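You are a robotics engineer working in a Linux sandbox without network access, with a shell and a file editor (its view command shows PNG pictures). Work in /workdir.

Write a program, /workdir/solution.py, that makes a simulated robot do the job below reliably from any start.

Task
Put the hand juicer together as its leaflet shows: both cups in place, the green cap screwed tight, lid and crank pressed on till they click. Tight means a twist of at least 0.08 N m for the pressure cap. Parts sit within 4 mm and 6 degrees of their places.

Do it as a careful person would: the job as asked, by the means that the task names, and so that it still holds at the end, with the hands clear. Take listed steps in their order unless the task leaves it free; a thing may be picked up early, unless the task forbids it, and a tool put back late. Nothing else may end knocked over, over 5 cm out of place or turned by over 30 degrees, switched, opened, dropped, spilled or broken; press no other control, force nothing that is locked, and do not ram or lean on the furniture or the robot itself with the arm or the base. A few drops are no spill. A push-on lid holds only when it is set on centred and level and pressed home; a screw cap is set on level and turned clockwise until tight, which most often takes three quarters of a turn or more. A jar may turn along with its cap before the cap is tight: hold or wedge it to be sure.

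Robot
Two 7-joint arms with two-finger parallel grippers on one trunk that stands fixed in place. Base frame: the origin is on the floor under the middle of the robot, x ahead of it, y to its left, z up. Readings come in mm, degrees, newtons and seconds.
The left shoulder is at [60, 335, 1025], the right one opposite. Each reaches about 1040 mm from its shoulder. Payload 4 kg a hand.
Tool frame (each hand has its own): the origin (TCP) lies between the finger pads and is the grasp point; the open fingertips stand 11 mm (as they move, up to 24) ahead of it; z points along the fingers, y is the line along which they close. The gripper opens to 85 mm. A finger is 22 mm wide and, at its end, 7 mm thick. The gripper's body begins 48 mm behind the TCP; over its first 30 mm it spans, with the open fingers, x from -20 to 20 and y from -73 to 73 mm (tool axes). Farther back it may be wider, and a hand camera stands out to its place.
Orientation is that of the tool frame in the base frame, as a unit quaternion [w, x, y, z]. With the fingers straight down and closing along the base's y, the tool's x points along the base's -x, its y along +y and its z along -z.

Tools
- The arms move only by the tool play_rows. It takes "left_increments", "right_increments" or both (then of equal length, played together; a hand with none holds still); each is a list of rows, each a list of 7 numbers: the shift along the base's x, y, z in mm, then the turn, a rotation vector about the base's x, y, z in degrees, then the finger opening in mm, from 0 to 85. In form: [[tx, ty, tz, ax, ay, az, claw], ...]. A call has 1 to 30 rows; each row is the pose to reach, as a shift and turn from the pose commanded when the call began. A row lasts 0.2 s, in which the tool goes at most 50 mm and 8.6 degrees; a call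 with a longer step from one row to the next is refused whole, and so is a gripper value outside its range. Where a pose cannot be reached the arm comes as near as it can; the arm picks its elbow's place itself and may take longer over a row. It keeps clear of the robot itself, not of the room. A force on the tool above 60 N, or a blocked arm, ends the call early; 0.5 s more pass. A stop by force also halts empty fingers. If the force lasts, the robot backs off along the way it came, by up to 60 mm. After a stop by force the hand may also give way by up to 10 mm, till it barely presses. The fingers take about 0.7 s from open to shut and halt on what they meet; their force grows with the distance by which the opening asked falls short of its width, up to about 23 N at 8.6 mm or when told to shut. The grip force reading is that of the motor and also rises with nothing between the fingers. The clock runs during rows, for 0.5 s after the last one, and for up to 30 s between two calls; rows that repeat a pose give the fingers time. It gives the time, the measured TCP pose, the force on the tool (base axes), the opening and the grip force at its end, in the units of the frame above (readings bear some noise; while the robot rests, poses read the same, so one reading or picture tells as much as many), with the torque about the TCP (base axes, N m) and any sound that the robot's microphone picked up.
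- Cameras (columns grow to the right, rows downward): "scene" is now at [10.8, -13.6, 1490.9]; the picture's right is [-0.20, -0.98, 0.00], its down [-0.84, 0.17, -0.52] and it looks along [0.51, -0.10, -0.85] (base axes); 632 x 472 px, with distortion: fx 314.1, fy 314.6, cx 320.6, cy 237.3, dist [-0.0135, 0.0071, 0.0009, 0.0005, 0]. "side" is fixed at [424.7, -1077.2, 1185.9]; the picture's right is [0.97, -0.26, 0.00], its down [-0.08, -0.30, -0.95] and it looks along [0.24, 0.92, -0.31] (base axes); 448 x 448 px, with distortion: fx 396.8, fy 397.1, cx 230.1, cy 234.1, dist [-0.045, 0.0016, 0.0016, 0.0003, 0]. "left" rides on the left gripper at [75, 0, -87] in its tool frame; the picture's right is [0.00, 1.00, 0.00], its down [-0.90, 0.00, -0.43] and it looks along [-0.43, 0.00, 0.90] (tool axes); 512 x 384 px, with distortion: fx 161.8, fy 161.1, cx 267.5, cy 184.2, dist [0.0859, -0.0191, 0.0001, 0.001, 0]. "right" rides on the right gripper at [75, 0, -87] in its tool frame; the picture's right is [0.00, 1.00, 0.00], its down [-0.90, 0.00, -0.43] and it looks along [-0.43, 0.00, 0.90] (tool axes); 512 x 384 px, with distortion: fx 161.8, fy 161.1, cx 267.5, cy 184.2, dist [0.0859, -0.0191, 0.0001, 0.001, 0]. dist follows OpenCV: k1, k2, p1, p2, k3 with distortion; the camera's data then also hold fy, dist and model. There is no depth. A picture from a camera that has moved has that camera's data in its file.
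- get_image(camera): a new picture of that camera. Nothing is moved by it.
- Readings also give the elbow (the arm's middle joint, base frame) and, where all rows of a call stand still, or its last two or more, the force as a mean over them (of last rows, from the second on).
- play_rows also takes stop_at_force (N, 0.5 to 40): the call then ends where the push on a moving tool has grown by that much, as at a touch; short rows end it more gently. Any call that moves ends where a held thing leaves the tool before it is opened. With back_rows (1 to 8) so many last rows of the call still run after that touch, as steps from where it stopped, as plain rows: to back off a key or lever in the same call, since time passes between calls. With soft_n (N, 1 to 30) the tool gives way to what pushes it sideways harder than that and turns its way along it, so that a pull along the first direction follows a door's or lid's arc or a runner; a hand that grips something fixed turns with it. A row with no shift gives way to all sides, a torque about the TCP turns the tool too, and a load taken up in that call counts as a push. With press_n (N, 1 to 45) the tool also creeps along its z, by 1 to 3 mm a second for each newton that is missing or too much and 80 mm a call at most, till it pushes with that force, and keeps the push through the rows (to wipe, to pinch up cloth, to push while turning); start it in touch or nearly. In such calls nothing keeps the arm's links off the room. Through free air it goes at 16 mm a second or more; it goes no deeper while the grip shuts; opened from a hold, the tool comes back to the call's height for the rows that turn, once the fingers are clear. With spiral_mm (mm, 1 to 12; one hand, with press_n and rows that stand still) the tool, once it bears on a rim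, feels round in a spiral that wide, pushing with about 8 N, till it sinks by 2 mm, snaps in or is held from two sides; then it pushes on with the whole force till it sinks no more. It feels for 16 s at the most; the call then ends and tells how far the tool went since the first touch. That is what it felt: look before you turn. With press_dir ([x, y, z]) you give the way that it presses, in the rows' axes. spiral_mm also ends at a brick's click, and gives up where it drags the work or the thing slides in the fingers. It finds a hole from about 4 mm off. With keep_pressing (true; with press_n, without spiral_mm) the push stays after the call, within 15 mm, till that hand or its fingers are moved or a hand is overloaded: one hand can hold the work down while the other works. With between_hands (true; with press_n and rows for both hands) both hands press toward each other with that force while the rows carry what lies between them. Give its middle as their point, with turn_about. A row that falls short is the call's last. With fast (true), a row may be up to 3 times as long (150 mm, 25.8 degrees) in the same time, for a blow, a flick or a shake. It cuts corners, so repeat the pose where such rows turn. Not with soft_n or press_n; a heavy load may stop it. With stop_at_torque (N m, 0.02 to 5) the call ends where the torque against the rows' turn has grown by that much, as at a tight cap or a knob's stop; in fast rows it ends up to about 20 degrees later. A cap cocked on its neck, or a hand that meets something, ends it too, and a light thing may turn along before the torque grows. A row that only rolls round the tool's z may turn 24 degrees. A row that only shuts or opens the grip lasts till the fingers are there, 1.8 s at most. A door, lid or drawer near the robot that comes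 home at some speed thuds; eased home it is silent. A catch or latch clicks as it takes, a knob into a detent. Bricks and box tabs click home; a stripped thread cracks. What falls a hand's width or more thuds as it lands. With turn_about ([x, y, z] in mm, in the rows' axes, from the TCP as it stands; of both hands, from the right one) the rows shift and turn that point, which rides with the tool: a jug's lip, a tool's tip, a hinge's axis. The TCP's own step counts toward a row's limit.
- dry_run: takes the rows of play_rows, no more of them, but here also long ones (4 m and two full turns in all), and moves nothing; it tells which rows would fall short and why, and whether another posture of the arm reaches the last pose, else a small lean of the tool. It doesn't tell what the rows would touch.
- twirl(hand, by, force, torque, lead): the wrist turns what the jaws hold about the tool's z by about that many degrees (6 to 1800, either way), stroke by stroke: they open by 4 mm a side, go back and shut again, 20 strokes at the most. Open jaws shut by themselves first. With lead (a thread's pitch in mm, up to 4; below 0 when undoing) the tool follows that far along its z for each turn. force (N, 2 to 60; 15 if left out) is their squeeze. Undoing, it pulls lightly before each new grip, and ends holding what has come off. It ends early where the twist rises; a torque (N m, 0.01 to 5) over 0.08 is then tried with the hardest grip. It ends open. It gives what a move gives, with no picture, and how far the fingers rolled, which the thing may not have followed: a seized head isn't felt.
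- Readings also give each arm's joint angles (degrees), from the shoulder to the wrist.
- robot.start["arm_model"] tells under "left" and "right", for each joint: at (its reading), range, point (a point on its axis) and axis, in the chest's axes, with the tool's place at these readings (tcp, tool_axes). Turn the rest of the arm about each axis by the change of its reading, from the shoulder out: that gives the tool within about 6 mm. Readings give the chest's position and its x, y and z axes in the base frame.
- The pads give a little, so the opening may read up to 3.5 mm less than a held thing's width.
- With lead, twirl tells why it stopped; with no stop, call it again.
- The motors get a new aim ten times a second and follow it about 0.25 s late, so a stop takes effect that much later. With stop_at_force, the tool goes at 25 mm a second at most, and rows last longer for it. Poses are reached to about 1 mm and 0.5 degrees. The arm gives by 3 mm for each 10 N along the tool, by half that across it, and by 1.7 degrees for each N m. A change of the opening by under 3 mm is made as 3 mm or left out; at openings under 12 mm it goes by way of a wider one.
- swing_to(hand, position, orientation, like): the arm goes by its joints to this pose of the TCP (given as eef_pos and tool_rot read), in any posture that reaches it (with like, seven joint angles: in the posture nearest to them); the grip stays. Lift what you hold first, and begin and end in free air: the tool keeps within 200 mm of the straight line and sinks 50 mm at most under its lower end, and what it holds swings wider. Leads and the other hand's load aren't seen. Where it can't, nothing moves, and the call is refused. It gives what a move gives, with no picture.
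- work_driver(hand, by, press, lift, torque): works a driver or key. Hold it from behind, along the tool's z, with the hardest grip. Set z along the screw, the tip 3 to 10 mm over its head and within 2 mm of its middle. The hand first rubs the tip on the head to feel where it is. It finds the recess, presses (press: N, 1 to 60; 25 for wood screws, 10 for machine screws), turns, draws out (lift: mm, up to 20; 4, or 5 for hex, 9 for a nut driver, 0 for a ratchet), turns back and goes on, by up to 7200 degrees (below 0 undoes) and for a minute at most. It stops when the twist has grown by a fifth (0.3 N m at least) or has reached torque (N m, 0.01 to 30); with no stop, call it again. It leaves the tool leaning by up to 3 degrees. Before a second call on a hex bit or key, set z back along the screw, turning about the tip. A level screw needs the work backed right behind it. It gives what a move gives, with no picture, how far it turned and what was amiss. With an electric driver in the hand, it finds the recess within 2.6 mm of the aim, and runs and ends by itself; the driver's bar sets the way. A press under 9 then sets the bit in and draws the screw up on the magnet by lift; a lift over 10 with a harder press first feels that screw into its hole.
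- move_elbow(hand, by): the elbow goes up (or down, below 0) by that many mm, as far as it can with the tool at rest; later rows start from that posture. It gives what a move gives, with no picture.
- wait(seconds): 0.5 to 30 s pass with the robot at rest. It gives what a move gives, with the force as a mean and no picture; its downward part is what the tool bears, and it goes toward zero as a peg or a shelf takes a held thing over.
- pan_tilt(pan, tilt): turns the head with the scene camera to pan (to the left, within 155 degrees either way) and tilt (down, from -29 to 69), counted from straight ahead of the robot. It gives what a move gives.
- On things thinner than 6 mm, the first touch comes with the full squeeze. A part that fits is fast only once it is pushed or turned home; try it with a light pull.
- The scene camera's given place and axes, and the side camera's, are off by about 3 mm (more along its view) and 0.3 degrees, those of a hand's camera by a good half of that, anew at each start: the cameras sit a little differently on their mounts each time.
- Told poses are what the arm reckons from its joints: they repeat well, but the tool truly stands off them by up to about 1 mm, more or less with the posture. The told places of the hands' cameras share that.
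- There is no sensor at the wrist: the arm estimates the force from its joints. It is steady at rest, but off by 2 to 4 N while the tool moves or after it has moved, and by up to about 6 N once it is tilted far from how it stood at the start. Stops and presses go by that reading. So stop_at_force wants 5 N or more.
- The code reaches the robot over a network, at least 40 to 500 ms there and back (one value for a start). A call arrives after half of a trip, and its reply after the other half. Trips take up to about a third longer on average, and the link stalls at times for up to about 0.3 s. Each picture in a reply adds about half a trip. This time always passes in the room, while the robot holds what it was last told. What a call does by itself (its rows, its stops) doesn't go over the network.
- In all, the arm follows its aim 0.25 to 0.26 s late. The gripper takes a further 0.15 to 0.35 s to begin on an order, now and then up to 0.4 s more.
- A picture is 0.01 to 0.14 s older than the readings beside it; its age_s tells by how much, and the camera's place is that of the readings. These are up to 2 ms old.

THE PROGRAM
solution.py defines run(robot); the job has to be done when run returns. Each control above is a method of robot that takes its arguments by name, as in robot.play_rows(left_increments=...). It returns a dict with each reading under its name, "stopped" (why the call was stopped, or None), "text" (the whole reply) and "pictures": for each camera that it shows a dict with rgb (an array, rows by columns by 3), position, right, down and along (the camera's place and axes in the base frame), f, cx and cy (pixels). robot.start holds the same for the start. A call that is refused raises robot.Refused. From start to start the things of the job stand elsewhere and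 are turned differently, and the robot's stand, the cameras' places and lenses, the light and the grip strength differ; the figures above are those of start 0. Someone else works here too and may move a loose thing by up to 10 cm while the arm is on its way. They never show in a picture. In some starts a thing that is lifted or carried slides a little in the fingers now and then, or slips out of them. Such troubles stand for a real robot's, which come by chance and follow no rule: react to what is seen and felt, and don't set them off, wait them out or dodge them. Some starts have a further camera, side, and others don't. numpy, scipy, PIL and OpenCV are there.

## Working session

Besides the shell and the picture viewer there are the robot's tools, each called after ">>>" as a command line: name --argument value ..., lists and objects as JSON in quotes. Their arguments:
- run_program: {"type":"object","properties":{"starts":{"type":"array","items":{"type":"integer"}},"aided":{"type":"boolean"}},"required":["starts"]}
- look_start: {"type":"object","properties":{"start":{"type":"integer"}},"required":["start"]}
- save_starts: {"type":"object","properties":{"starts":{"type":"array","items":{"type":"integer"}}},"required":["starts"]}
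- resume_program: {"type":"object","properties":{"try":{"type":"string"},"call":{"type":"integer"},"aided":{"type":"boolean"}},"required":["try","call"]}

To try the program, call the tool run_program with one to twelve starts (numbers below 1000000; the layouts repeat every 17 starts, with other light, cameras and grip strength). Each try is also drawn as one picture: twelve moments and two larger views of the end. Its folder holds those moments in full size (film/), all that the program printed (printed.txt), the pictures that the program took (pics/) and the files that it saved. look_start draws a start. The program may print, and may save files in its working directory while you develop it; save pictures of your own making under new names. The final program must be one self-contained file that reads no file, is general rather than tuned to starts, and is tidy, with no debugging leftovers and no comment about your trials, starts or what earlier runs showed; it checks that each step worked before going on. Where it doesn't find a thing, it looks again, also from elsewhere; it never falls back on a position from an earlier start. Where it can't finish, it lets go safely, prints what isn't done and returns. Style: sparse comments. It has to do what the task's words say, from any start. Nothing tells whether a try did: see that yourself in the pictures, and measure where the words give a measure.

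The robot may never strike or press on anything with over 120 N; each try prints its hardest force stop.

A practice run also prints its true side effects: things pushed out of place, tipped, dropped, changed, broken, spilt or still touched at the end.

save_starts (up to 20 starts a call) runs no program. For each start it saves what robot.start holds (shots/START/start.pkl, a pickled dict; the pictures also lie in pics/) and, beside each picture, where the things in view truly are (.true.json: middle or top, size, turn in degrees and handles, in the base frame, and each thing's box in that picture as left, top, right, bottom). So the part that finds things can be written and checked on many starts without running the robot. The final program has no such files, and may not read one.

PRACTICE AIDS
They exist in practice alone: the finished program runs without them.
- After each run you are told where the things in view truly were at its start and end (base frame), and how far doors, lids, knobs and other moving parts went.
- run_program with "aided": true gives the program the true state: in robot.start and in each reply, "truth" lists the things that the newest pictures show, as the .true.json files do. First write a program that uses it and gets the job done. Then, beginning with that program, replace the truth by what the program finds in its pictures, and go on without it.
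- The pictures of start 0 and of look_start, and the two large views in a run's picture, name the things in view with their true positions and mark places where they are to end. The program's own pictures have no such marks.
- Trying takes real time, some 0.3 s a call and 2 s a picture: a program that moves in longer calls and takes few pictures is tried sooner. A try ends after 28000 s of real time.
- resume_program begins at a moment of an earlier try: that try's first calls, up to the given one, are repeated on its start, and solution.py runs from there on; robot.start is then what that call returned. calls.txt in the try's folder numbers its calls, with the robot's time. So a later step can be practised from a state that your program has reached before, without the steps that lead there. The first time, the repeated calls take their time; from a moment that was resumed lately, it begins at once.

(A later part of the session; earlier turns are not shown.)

```bash
cd /workdir; ls; ls dev; wc -l dev/[a-g]_*.py; cat dev/mk.sh
```

```text
crop.py
dev
pics
runs
shots
solution.py
start0
a_geom.py
anom.py
b_hand.py
b_parts.py
c_vision.py
calib.pkl
d_arm.py
dimfit.py
dims.py
e1.py
e2.py
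e3.py
e4.py
e_find.py
ed.py
f_plan.old
f_plan.py
fing.py
fitdims.py
fitdims2.py
g_job.old
g_job.py
lib0.py
load.py
mk.sh
ov.py
rl.py
stats.py
stats2.py
t.py
t_hand.py
tfind.py
tplan.py
tr.py
tshow.py
view.py
why.py
world0.pkl
world1.pkl
world10.pkl
world11.pkl
world12.pkl
world13.pkl
world14.pkl
world15.pkl
world16.pkl
world17.pkl
world18.pkl
world19.pkl
world2.pkl
world3.pkl
world4.pkl
world5.pkl
world6.pkl
world7.pkl
world8.pkl
world9.pkl
x1.py
x2.py
x3.py
x4.py
x5.py
x6.py
x7.py
z_dev.py
  266 dev/a_geom.py
   55 dev/b_hand.py
   63 dev/b_parts.py
  267 dev/c_vision.py
  177 dev/d_arm.py
  277 dev/e_find.py
  281 dev/f_plan.py
  583 dev/g_job.py
 1969 total
#!/bin/bash
# mk.sh [experiment file]: dev build of solution.py
cd /workdir/dev; cat a_geom.py b_hand.py b_parts.py c_vision.py d_arm.py e_find.py f_plan.py g_job.py z_dev.py $1 > ../solution.py; python3 -c "import ast;ast.parse(open('/workdir/solution.py').read())"
```

```bash
cd /workdir/dev; cat g_job.py
```

```text
# ---------------------------------------------------------------- the job

# For each part, in the leaflet's order: what guides it, its pose on that, from how high it is led in,
# how far above its seat it is let go, and how far off it may end.
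Seat = namedtuple("Seat", "base pose entry short slack")
SEATS = {
    "pulp cup": Seat("stand", shift(-CUP_X, 0, DECK), 6, -1, 2.2),
    "juice cup": Seat("stand", shift(CUP_X, 0, DECK), 6, -1, 2.2),
    "bowl": Seat("stand", shift(z=DRUM), 20, -1, 2.2),
    "cap": Seat("bowl", shift(STUD_X, 0, 29), 8, 0, 3.5),
    "seal": Seat("bowl", shift(z=5), 75, 33, 4.5),
    "strainer": Seat("bowl", shift(z=14), 66, -1, 3.5),
    "auger": Seat("bowl", shift(z=18), 62, -1, 3.5),
    "lid": Seat("auger", shift(z=51), 91, -1, 3.5),
    "pusher": Seat("lid", shift(0, CHUTE_Y, 26.3), 28, -1, 3.5),
    "crank": Seat("auger", shift(z=125), 17, -0.5, 3.5),
}
# For the parts that click: the height of the face to press, the opening to press with, the headings of the fingers.
PRESSES = {"lid": (26.3, 30, (75, 90, 105, 255, 270, 285)), "crank": (21, 0, range(0, 360, 30))}
CAP_TURNED = shift(STUD_X, 0, 27)
# For the parts that can swing in their seats: the pivot, and the handle that swings them back with its pose, hold and azimuth.
Swing = namedtuple("Swing", "pivot handle pose hold azimuth")
SWINGS = {
    "bowl": Swing(vec(0, PIN_Y, 0), "cap", CAP_TURNED, 0, 33),
    "lid": Swing(vec(0, 0, 0), "lid", np.eye(4), 0, 90),
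    "crank": Swing(vec(0, 0, 0), "crank", np.eye(4), 1, 90),
}
MISSES = [(0, 0)] * 2 + [apply(rz(a), (r, 0, 0))[:2] for r, first in ((1.3, 0), (2.4, 45)) for a in first + vec(90, 270, 0, 180)]


class Load:
    """A part in a hand; pose is its pose in the tool's frame."""

    def __init__(self, name, plan, pose):
        self.name, self.plan, self.arm, self.pose = name, plan, plan.arm, pose
        self.width = plan.arm.read("opening")

    @property
    def held(self):
        return self.arm.read("opening") > max(0.5 * self.width, self.width - 12)


class Job:
    def __init__(self, robot):
        self.rig, self.world = Rig(robot), World()
        self.mounts = {camera: np.eye(4) for camera in HANDS + ("scene",)}
        self.done, self.failed, self.load, self.lost_at, self.strokes = [], [], None, None, []

    def planner(self, name=None):
        return Planner(self.rig, self.world, name)

    # Moving

    def glide(self, poses):
        """Moves both hands at once, high above everything."""
        if self.rig.play({arm: paced(arm.pose, arm.sweep(arm.pose, T)) + [T] for arm, T in poses.items()}):
            raise Trouble("the arms were stopped: " + self.rig.now["stopped"])

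    def route(self, arm, T, opening):
        if self.load and self.load.arm is arm:
            return self.planner(self.load.name).route(arm, T, arm.read("opening"), self.load.pose)
        return self.planner().route(arm, T, opening)

    def travel(self, arm, T, opening=85.0):
        if not -15 < arm.swivel < 45:
            self.rig.call("move_elbow", hand=arm.side, by=200)
        up, across, down = self.route(arm, T, opening)
        if T is not arm.home and not self.rig.reaches(arm, up + across + down):
            note("out of reach", arm.side, joints=arm.read("joint angles"), to=T[:3, 3], z=T[:3, 2])
            self.park(arm)
            up, across, down = self.route(arm, T, opening)
            if not self.rig.reaches(arm, up + across + down):
                raise Trouble("the %s arm cannot get there" % arm.side)
        if arm.grip != opening and not (self.load and self.load.arm is arm):
            self.check(arm, self.rig.go(arm, up))
            arm.grip, up = opening, []
        self.check(arm, self.rig.go(arm, up + across))
        if T is not arm.home and arm.read("elbow")[2] < LOWEST_ELBOW:
            self.rig.call("move_elbow", hand=arm.side, by=200)
            if arm.read("elbow")[2] < LOWEST_ELBOW:
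                raise Trouble("the %s elbow hangs too low" % arm.side)
        if apart(arm.pose, T)[0] > 3:
            self.check(arm, self.rig.go(arm, down, 28))
        if np.any(vec(*apart(arm.pose, T)) > (8, 4)):
            raise Trouble("the %s arm did not get there" % arm.side)

    def check(self, arm, stopped=None):
        if self.load and self.load.arm is arm:
            self.world.poses[self.load.name] = arm.pose @ self.load.pose
            if not self.load.held:
                raise Trouble("it slipped out of the fingers")
        if stopped:
            raise Trouble("the %s arm was stopped: %s" % (arm.side, stopped))

    def park(self, arm):
        if apart(arm.pose, arm.home)[0] > 20:
            try:
                self.travel(arm, arm.home)
            except Trouble:
                self.travel(arm.other, arm.other.home)
                self.travel(arm, arm.home)
        self.rig.untwist(arm)

    def ease(self, arm, T, step=5.0, enough=2.0):
        """Moves straight to T till it is held up by something; returns the way left."""
        left = np.inf
        while True:
            stopped = self.rig.go(arm, [T], step, 2.0, stop_at_force=7)
            self.check(arm)
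            before, left = left, apart(arm.pose, T)[0]
            if not stopped or left < enough or left > before - 1.5:
                return left

    # Looking

    def picture(self, arm=None):
        camera = arm.side if arm else "scene"
        picture = self.rig.call("get_image", camera=camera)["pictures"][camera]
        strangers = [(a.pose, a.read("opening")) for a in self.rig.arms if a is not arm]
        view = View(picture, self.mounts[camera], arm and arm.pose, arm and arm.read("opening"), strangers)
        return view.balance(self.world.poses["board"]) if "board" in self.world.poses else view

    def overview(self):
        """Pictures of the whole board from the head and from both hands."""
        def eyes_at(x, y, side):
            T = pointing((0, 0, 0), 180, -12)
            return {arm: frame(vec(x, y + arm.sign * side, height) - apply(T, LENS)) @ T for arm in self.rig.arms}

        height = 1035 + 65 * ("strainer" in self.done)
        self.glide(eyes_at(480, 0, 470))
        for pan, tilt in ((0, 50), (-12, 58), (12, 58), (0, 42)):
            self.rig.call("pan_tilt", pan=pan, tilt=tilt)
            views = [self.picture()]
            if "stand" in self.world.poses or self.world.find_stand(views[0]):
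                break
        else:
            raise Trouble("the stand is not to be seen")
        x, y = self.world.poses["stand"][:2, 3]
        for dx, side in ((-170, 370), (-170, 130), (-20, 130), (-20, 370), (130, 370), (130, 130)):
            self.glide(eyes_at(x + dx, y, side))
            views += [self.picture(arm) for arm in self.rig.arms]
        self.glide({arm: arm.home for arm in self.rig.arms})
        for arm in self.rig.arms:
            self.park(arm)
        return views

    def survey(self):
        world, views = self.world, self.overview()
        world.find_surroundings(views)
        for name in LOOKS:
            score, T = world.search(name, views)
            if score > LIKELY:
                world.poses[name] = T
            note("surveyed", name, score=score)

    def peer(self, arms, *sight):
        """Takes one of the arms to a viewpoint; returns which, if any."""
        for arm, T in itertools.islice(self.planner().viewpoints(arms, *sight), 0, 12, 3):
            try:
                self.travel(arm, T)
                return arm
            except Trouble as trouble:
                note("no view", "", why=str(trouble))
                continue
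        return None

    def views_of(self, target, size, count=2, slopes=(20, 40), shun=()):
        """Pictures of a place from different sides, if possible not from the points to shun."""
        arms, views = self.rig.arms, []
        self.park(min(arms, key=lambda arm: arm.sign * target[1]))
        for _ in range(count):
            arm = self.peer(arms, target, size, 150 + size, slopes, [*shun, *(v.eye for v in views)])
            if arm:
                self.park(arm.other)
                views.append(self.picture(arm))
                arms = [arm]
        if not views:
            raise Trouble("no hand can look there")
        return views

    def look_widely(self, name, everywhere):
        world = self.world
        place = world.middle(name) if name in world.poses else self.lost_at
        if everywhere or place is None:
            for arm in self.rig.arms:
                self.park(arm)
            views = self.overview()
        else:
            views = self.views_of(place, 110, 4, (15, 35))
        spots = [] if place is None else place + np.mgrid[-80:81:40, -80:81:40, 0:1].reshape(3, -1).T
        score, T = world.search(name, views, sorted(spots, key=lambda p: norm(p - place)))
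        note("wide", name, score=score, at=None if T is None else T[:3, 3])
        if score > LIKELY / 2:
            world.poses[name] = T

    def locate(self, name):
        """Finds the part exactly, looking ever more widely; returns the close pictures of it."""
        world, views = self.world, []
        for stage in range(4):
            if stage or name not in world.poses:
                self.look_widely(name, stage > 1)
            for _ in range(2 * (name in world.poses)):
                aim = world.middle(name)
                views = self.views_of(aim, SHAPES[name].radius, shun=[v.eye for v in views])
                score, T = world.find_again(name, views)
                if score > LIKELY:
                    world.poses[name] = T
                note("located", name, score=score, by=norm(world.middle(name) - aim))
                if score > (LIKELY if stage else SURE) and norm(world.middle(name) - aim) < 30:
                    world.follow([n for n in LOOKS if n in world.poses and n != name and n not in self.done
                                  and norm(world.middle(n) - aim) < 250], views)
                    return self.see_cap_end(views) if name == "cap" else views
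                if score < LIKELY:
                    break
        raise Lost("it is not to be found")

    def see_cap_end(self, views):
        """Only its hole tells the cap's ends apart, so the pictures have to show one of them."""
        while not self.world.orient_cap(views) and len(views) < 5:
            middle, axis = self.world.middle("cap"), self.world.poses["cap"][:3, 2]
            flanks = [middle + UP + side * np.cross(axis, UP) for side in (-1, 1)]
            views = views + self.views_of(middle, 20, 1, (45, 60), flanks + [v.eye for v in views[2:]])
        return views

    def in_hand(self, views):
        """Measures how the part sits in the fingers, where it may have slid or swung."""
        load, tool = self.load, self.load.arm.pose
        shape, others, pivot = SHAPES[load.name], self.world.others(load.name), load.plan.grasp.point
        freedom = 2, 1, 2, 1.5, 3, 1.5 + 1.5 * shape.keyed

        def fitted(P):
            return fit(shape, P, views, freedom, others, (4, 3, 2, 1.5, 1.2), tool[:3, :3], pivot)

        slides = 0 * UP, -6 * UP, 5 * tool[:3, 0], -5 * tool[:3, 0]
        tries = [(norm(slide) + abs(swing), fitted(nudged(tool @ load.pose, np.r_[slide, tool[:3, 1] * swing], pivot)))
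                 for slide in slides for swing in (0, -10, 10)]
        P = fitted(max(tries, key=lambda t: support(shape, t[1], views, others)[0] - 0.003 * t[0])[1])
        moved = np.r_[apply(inv(tool) @ P, pivot) - apply(load.pose, pivot), turn_of((inv(tool) @ P @ inv(load.pose))[:3, :3])]
        self.world.poses[load.name], load.pose = P, inv(tool) @ P
        note("in hand", load.name, support=support(shape, P, views, others), moved=moved)

    def seat_of(self, name, like=None):
        """The part's pose when it is in place; a round part keeps the heading that it has in the pose like."""
        seat = self.world.poses[SEATS[name].base] @ SEATS[name].pose
        return seat if like is None or SHAPES[name].keyed else seat @ rz(heading((inv(seat) @ like)[:3, 0]))

    def swung(self, name, degrees):
        return nudged(self.seat_of(name), np.r_[0, 0, 0, 0, 0, degrees], SWINGS[name].pivot)

    def carry(self, name, T):
        """Gives a thing a new pose, and with it the parts that are in place on it."""
        poses = self.world.poses
        for rider in self.done:
            if SEATS[rider].base == name:
                self.carry(rider, T @ inv(poses[name]) @ poses[rider])
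        poses[name] = T

    def keep_track(self, views):
        """Makes sure that the stand is still where it was."""
        world, stand = self.world, SHAPES["stand"]
        share, length = support(stand, world.poses["stand"], views, world.others("stand"))
        note("track", "stand", share=share, length=length)
        if length > 400 and share < 0.2:
            T = world.refitted("stand", views, 106, 12)
            if support(stand, T, views, world.others("stand"))[0] > max(0.25, 1.8 * share):
                self.carry("stand", T)
                raise Trouble("the stand has moved")

    def anchored(self, name, views):
        base, _, entry, _, _ = SEATS[name]
        self.keep_track(views)
        return self.world.anchored(base, self.seat_of(name)[:3, 3] + UP * entry, views)

    def seated(self, name, views):
        """Measures how the part sits in its place; returns whether it does."""
        world, shape = self.world, SHAPES[name]
        if norm(world.poses[name][:3, 3] - self.seat_of(name)[:3, 3]) > 15:
            return False
        views = self.anchored(name, views)
        seat, others = self.seat_of(name), world.others(name)
        starts = [self.swung(name, a) for a in (0, -3, 3, -6, 6)] if name in SWINGS else [seat]
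        fits = [fit(shape, P, views, (3, 3, 2, 2, 2, 3 * shape.keyed), others) for P in starts + [world.poses[name]]]
        share, T = max(((support(shape, P, views, others)[0], P) for P in fits), key=lambda t: t[0])
        off, pivot = inv(seat) @ T, SWINGS[name].pivot if name in SWINGS else 0 * UP
        yaw = heading(off[:3, 0]) * shape.keyed
        good = (share > 0.15 and norm((apply(off, pivot) - pivot)[:2]) < SEATS[name].slack and abs(off[2, 3]) < 3.5
                and tilt_of(off) < 4.5 + 4.5 * (name == "crank") and abs(yaw) < 9)
        if good or name not in self.done:
            self.carry(name, seat @ shift(*off[:2, 3]) @ rz(yaw) if good else T)
        note("seated" if good else "NOT SEATED", name, share=share, off=off[:3, 3], tilt=tilt_of(off), yaw=yaw)
        return good

    # Handling

    def choose(self, name):
        """A plan that takes the part to its seat, or else one step nearer to a pose from which that can be done."""
        def price_of(grasp):
            return abs(grasp.lean) / 10 if grasp.kind[0] == 0 and abs(grasp.lean) <= 24 else np.inf

        planner, (_, _, entry, short, _) = self.planner(name), SEATS[name]
        heights, turns = (short, short + 9, short + 18) if short > 0 else (0,), (0,) if SHAPES[name].keyed else range(0, 360, 15)
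        goals = [self.seat_of(name) @ shift(z=z) @ rz(a) for z in heights for a in turns]
        prices = np.repeat(np.arange(len(heights)), len(turns))
        direct = planner.plan(goals, prices, entry - short + 14, price_of, self.failed)
        other = planner.regrasp(self.failed) if not direct or direct.cost > 9 else None
        if other and (not direct or other.cost + 6 < direct.cost):
            return other, False
        if not direct:
            raise Trouble("there is no way to take it")
        return direct, True

    def pick(self, name, plan, views):
        arm, grasp, world, shape = plan.arm, plan.grasp, self.world, SHAPES[name]
        self.park(arm.other)
        self.failed.append((arm, world.poses[name] @ grasp.tool))
        self.travel(arm, backed(self.planner(name).at_part(world.poses[name], grasp), 45), plan.opening)
        view = self.picture(arm)
        P = fit(shape, world.poses[name], views + [view], (1.5, 1.5, 0.3, 0.3, 0.3, 1.5 * shape.keyed), world.others(name), (2, 1.5, 1.2))
        score = world.score(name, P, [view])
        note("pregrasp", name, score=score)
        if score < SURE:
            better, elsewhere = world.find_again(name, [view])
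            note("pregrasp again", name, score=better, by=apart(elsewhere, P)[0])
            if score < LIKELY / 2 or better > 1.3 * score and norm(apply(elsewhere, shape.middle) - apply(P, shape.middle)) > 5:
                world.poses[name] = elsewhere if better > LIKELY else P
                raise Trouble("it is no longer where it was")
        world.poses[name], T = P, self.planner(name).at_part(P, grasp)
        self.check(arm, self.rig.go(arm, [backed(T, 40)]))
        if self.ease(arm, T) > 2:
            self.rig.go(arm, [backed(T, 45)], 12)
            raise Trouble("the hand met something on its way")
        width = self.rig.set_grip(arm, 0)
        note("gripped", name, width=width, expected=grasp.hold.width)
        if not -6 < width - grasp.hold.width < 6 or width < 2:
            self.rig.set_grip(arm, plan.opening)
            self.rig.go(arm, [backed(T, 45)], 12)
            raise Trouble("the fingers missed it")
        self.failed.pop()
        self.load = Load(name, plan, inv(T) @ P)
        self.check(arm, self.rig.go(arm, [arm.raised(T, T[2, 3] + 25)], 8))
        self.in_hand([self.picture(arm)])

    def let_go(self):
        arm, self.load = self.load.arm, None
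        self.rig.set_grip(arm, arm.read("opening") + 11)
        self.check(arm, self.rig.go(arm, [backed(arm.pose, 45)], 12))

    def set_down(self, goal):
        load, arm = self.load, self.load.arm
        self.travel(arm, shift(z=25) @ goal @ inv(load.pose))
        self.in_hand([self.picture(arm)])
        T = goal @ inv(load.pose)
        T = shift(z=max(-0.5, 1 - self.planner(load.name).hand_over_floor(T, load.width))) @ T
        self.check(arm, self.rig.go(arm, [shift(z=12) @ T], 10))
        left = self.ease(arm, T, 2, 4)
        note("set down", load.name, left=left)
        self.world.upset.add(load.name)
        self.let_go()

    def lower(self, T):
        """Leads the held part down its guide to the tool pose T; returns the way left."""
        arm, (_, _, entry, short, _) = self.load.arm, SEATS[self.load.name]
        if short > 0:
            short = (self.load.plan.goal - self.seat_of(self.load.name))[2, 3]
        self.check(arm, self.rig.go(arm, [shift(z=entry + 4) @ T], 5))
        left = self.ease(arm, shift(z=max(entry - 12, short)) @ T, 1.2, 3)
        if entry - 12 > short and left < 3:
            return self.ease(arm, shift(z=short) @ T, 3, 3)
        return arm.pose[2, 3] - T[2, 3] - short

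    def insert(self):
        """Seats the held part while the other hand watches; returns pictures of the result."""
        load, arm, name = self.load, self.load.arm, self.load.name
        entry = SEATS[name].entry

        def aim():
            return self.seat_of(name, load.plan.goal) @ inv(load.pose)

        self.travel(arm, shift(z=entry + 14) @ aim())
        below = np.vstack([apply(shift(z=-d) @ arm.pose, hand_cloud()) for d in (entry / 2, entry + 14)])
        watchers = (self.peer([arm.other], self.world.poses[name][:3, 3], 45, distance, (55, 70), [apply(arm.pose, LENS)], below)
                    for distance in (230, 310))
        eyes = [arm, *itertools.islice(filter(None, watchers), 1)]
        for miss in MISSES:
            self.in_hand(self.anchored(name, [self.picture(eye) for eye in eyes]))
            note("base", SEATS[name].base, eyes=len(eyes))
            T = shift(*miss) @ aim()
            left = self.lower(T)
            note("lowered", name, left=left, force=arm.read("ft_force"))
            if left < 4.5:
                self.let_go()
                self.world.poses[name] = self.seat_of(name)
                views = [self.picture(eye) for eye in eyes]
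                self.park(arm.other)
                return views
            peek(self, eyes[-1])
            self.check(arm, self.rig.go(arm, [shift(z=entry + 14) @ T], 8))
        raise Trouble("it does not go in")

    def recover(self):
        """After a trouble: sets down what is still held, or notes where it fell."""
        load, world = self.load, self.world
        if load and load.held:
            planner = self.planner(load.name)
            for tilt in sorted(LOOKS[load.name].tilts, key=lambda t: abs(abs(t) - tilt_of(world.poses[load.name])))[:2]:
                goal = planner.place_for(load, tilt)
                if goal is not None:
                    self.park(load.arm.other)
                    return self.set_down(goal)
            raise Trouble("there is no place to set it down")
        if load:
            self.load, self.lost_at = None, world.rested(load.name, world.poses.pop(load.name))[:3, 3] + 20 * UP
            world.upset.add(load.name)

    # Fastening

    def hand_round(self, name, P, hold, azimuths, leans=(0,)):
        """Brings open fingers round a part at P, so that they can roll through these azimuths; returns the arm and its pose."""
        choices = [(abs(lean) / 8, [P @ grasp_by(name, hold, a + flip, lean, 0).tool for a in azimuths])
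                   for flip in (0, 180) for lean in leans]
        opening = HOLDS[name][hold].width + 15
        arm, poses = self.planner(name).handiest(choices, opening, 45)
        self.park(arm.other)
        self.travel(arm, backed(poses[0], 45), opening)
        if self.ease(arm, poses[0]) > 2:
            raise Trouble("the hand met something on its way")
        return arm, poses[0]

    def screw(self):
        """Turns the cap clockwise, stroke by stroke, till it keeps resisting with well over the twist asked."""
        arm, first = self.hand_round("cap", self.world.poses["bowl"] @ CAP_TURNED, 0, (45, 0, -45))
        while sum(self.strokes[-5:]) < 4 and len(self.strokes) < 28:
            self.check(arm, self.rig.go(arm, [first]))
            if not 24 < self.rig.set_grip(arm, 0) < 35:
                self.rig.set_grip(arm, 44)
                raise Trouble("the fingers missed it")
            stopped = self.rig.roll(arm, 90, stop_at_torque=0.25)
            if stopped:
                self.rig.roll(arm, 8)
            held = arm.read("moment")[2]
            self.rig.set_grip(arm, 44)
            self.strokes.append(bool(stopped) or held - arm.read("moment")[2] > 0.12)
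            note("stroke", "cap", n=len(self.strokes), rolled=apart(arm.pose, first)[1], held=held, twist=held - arm.read("moment")[2])
        self.check(arm, self.rig.go(arm, [backed(arm.pose, 45)], 12))
        if sum(self.strokes[-5:]) < 4:
            print("The cap was not felt to get tight.")

    def inspect(self, name):
        return self.seated(name, self.views_of(self.world.middle(name), SHAPES[name].radius * 0.8, 2, (30, 45)))

    def true_up(self, name):
        """Fingers that close on a part's handle where that belongs swing the part back, should it have turned."""
        _, handle, pose, hold, azimuth = SWINGS[name]
        aim = 0.0
        for attempt in range(4):
            off = inv(self.seat_of(name)) @ self.world.poses[name]
            yaw, aside = heading(off[:3, 0]), norm(off[:2, 3]) * (name == "bowl")
            note("true?", name, yaw=yaw, aside=aside)
            if max(abs(yaw) / 2.2, aside / 1.8) < (1, 1, 1.3, 2)[attempt]:
                return True
            aim -= 0.7 * yaw * (attempt > 0)
            arm, _ = self.hand_round(handle, self.swung(name, aim) @ pose, hold, (azimuth,), (0, -8, 8, -16, 16, -24, 24))
            opening = arm.grip
            self.rig.set_grip(arm, 0)
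            self.rig.set_grip(arm, opening)
            self.check(arm, self.rig.go(arm, [backed(arm.pose, 45)], 12))
            if not self.inspect(name):
                break
        return False

    def centre(self, name):
        return self.inspect(name) and self.true_up(name)

    def press(self, name):
        """Presses the part home with the fingertips, right on its axis, till it clicks."""
        top, opening, headings = PRESSES[name]
        P = self.world.poses[name]
        tools = [(abs(lean) / 8, touching(apply(P, (0, 0, top)), frame(R=P[:3, :3]) @ rz(a) @ DOWN @ ry(lean), opening))
                 for a in headings for lean in (0, -8, 8, -16, 16, -24, 24)]
        rise = 70 if opening else 30
        arm, (T,) = self.planner().handiest([(price, [shift(z=6) @ T]) for price, T in tools], opening, rise)
        self.park(arm.other)
        self.travel(arm, shift(z=rise) @ T, opening)
        self.ease(arm, T)
        left = self.ease(arm, shift(z=-10) @ T, 1.5, 7)
        for force in (22, 30, 40):
            if left < 9 and (force == 22 or not self.rig.clicks):
                self.rig.play({arm: [arm.pose] * 6}, press_n=force, press_dir=[0, 0, -1])
                note("pressed", name, left=left, force=arm.read("ft_force"), at=arm.pose[:3, 3] - T[:3, 3] + 6 * UP, lean=angle(T[:3, 2], -UP))
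        self.rig.go(arm, [shift(z=10) @ arm.pose, shift(z=rise) @ T], 10)
        if not self.rig.clicks:
            raise Trouble("it does not click")

    # The steps

    def put_in_place(self, name):
        """One try at it; returns whether the part is in place."""
        views = self.locate(name)
        if self.seated(name, views):
            return True
        plan, final = self.choose(name)
        note("plan", name, arm=plan.arm.side, kind=plan.grasp.kind, cost=plan.cost, final=final, opening=plan.opening, goal=plan.goal[:3, 3])
        self.pick(name, plan, views)
        if not final:
            self.set_down(plan.goal)
        return final and self.seated(name, self.insert())

    def install(self, name):
        caught = self.strokes or name in PRESSES and self.rig.clicks
        if not caught and not self.put_in_place(name):
            return False
        if name == "cap":
            self.screw()
        if name in PRESSES:
            if not caught and not self.true_up(name):
                return False
            self.press(name)
        self.done.append(name)
        return True

    def set_aside(self, name):
        views = self.locate(name)
        plan = self.planner(name).regrasp(self.failed)
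        if plan:
            note("plan", name, arm=plan.arm.side, kind=plan.grasp.kind, cost=plan.cost, final=False, opening=plan.opening, goal=plan.goal[:3, 3])
            self.pick(name, plan, views)
            self.set_down(plan.goal)
        return True

    def persist(self, step, name, tries):
        self.rig.clicks, self.strokes = 0, []
        while tries > 0:
            try:
                self.recover()
                if step(name):
                    return True
                tries -= 1
            except Trouble as trouble:
                print("Trouble with the %s: %s." % (name, trouble))
                tries -= trouble.tries
        return False

    def make_room(self):
        """Sets aside early any part that will be hard to get at once those before it are in place."""
        seats = {}
        for name, seat in SEATS.items():
            if name in self.world.poses:
                future = copy.copy(self.world)
                future.poses = {**self.world.poses, **seats}
                now, later = (Planner(self.rig, world, name).taking_cost(world.poses[name]) for world in (self.world, future))
                if later > max(6, now + 3):
                    self.persist(self.set_aside, name, 4)
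            seats[name] = {**self.world.poses, **seats}[seat.base] @ seat.pose

    def assemble(self):
        self.make_room()
        for name in SEATS:
            if name not in self.done:
                checkpoint(self, name)
                if not self.persist(self.install, name, 12):
                    raise Trouble("the %s could not be put in place" % name)
                if name in ("cap", "crank") and not self.persist(self.centre, "bowl", 3):
                    print("The bowl may be off its middle.")

    def finish(self):
        try:
            self.recover()
            for arm in sorted(self.rig.arms, key=lambda arm: -arm.pose[2, 3]):
                self.park(arm)
        except Trouble as trouble:
            print("Could not clear the hands: %s." % trouble)


def run(robot):
    job = Job(robot)
    try:
        job.survey()
        job.assemble()
    except Trouble as trouble:
        print("Stopped: %s. Not done: %s." % (trouble, ", ".join(name for name in SEATS if name not in job.done)))
    job.finish()
```

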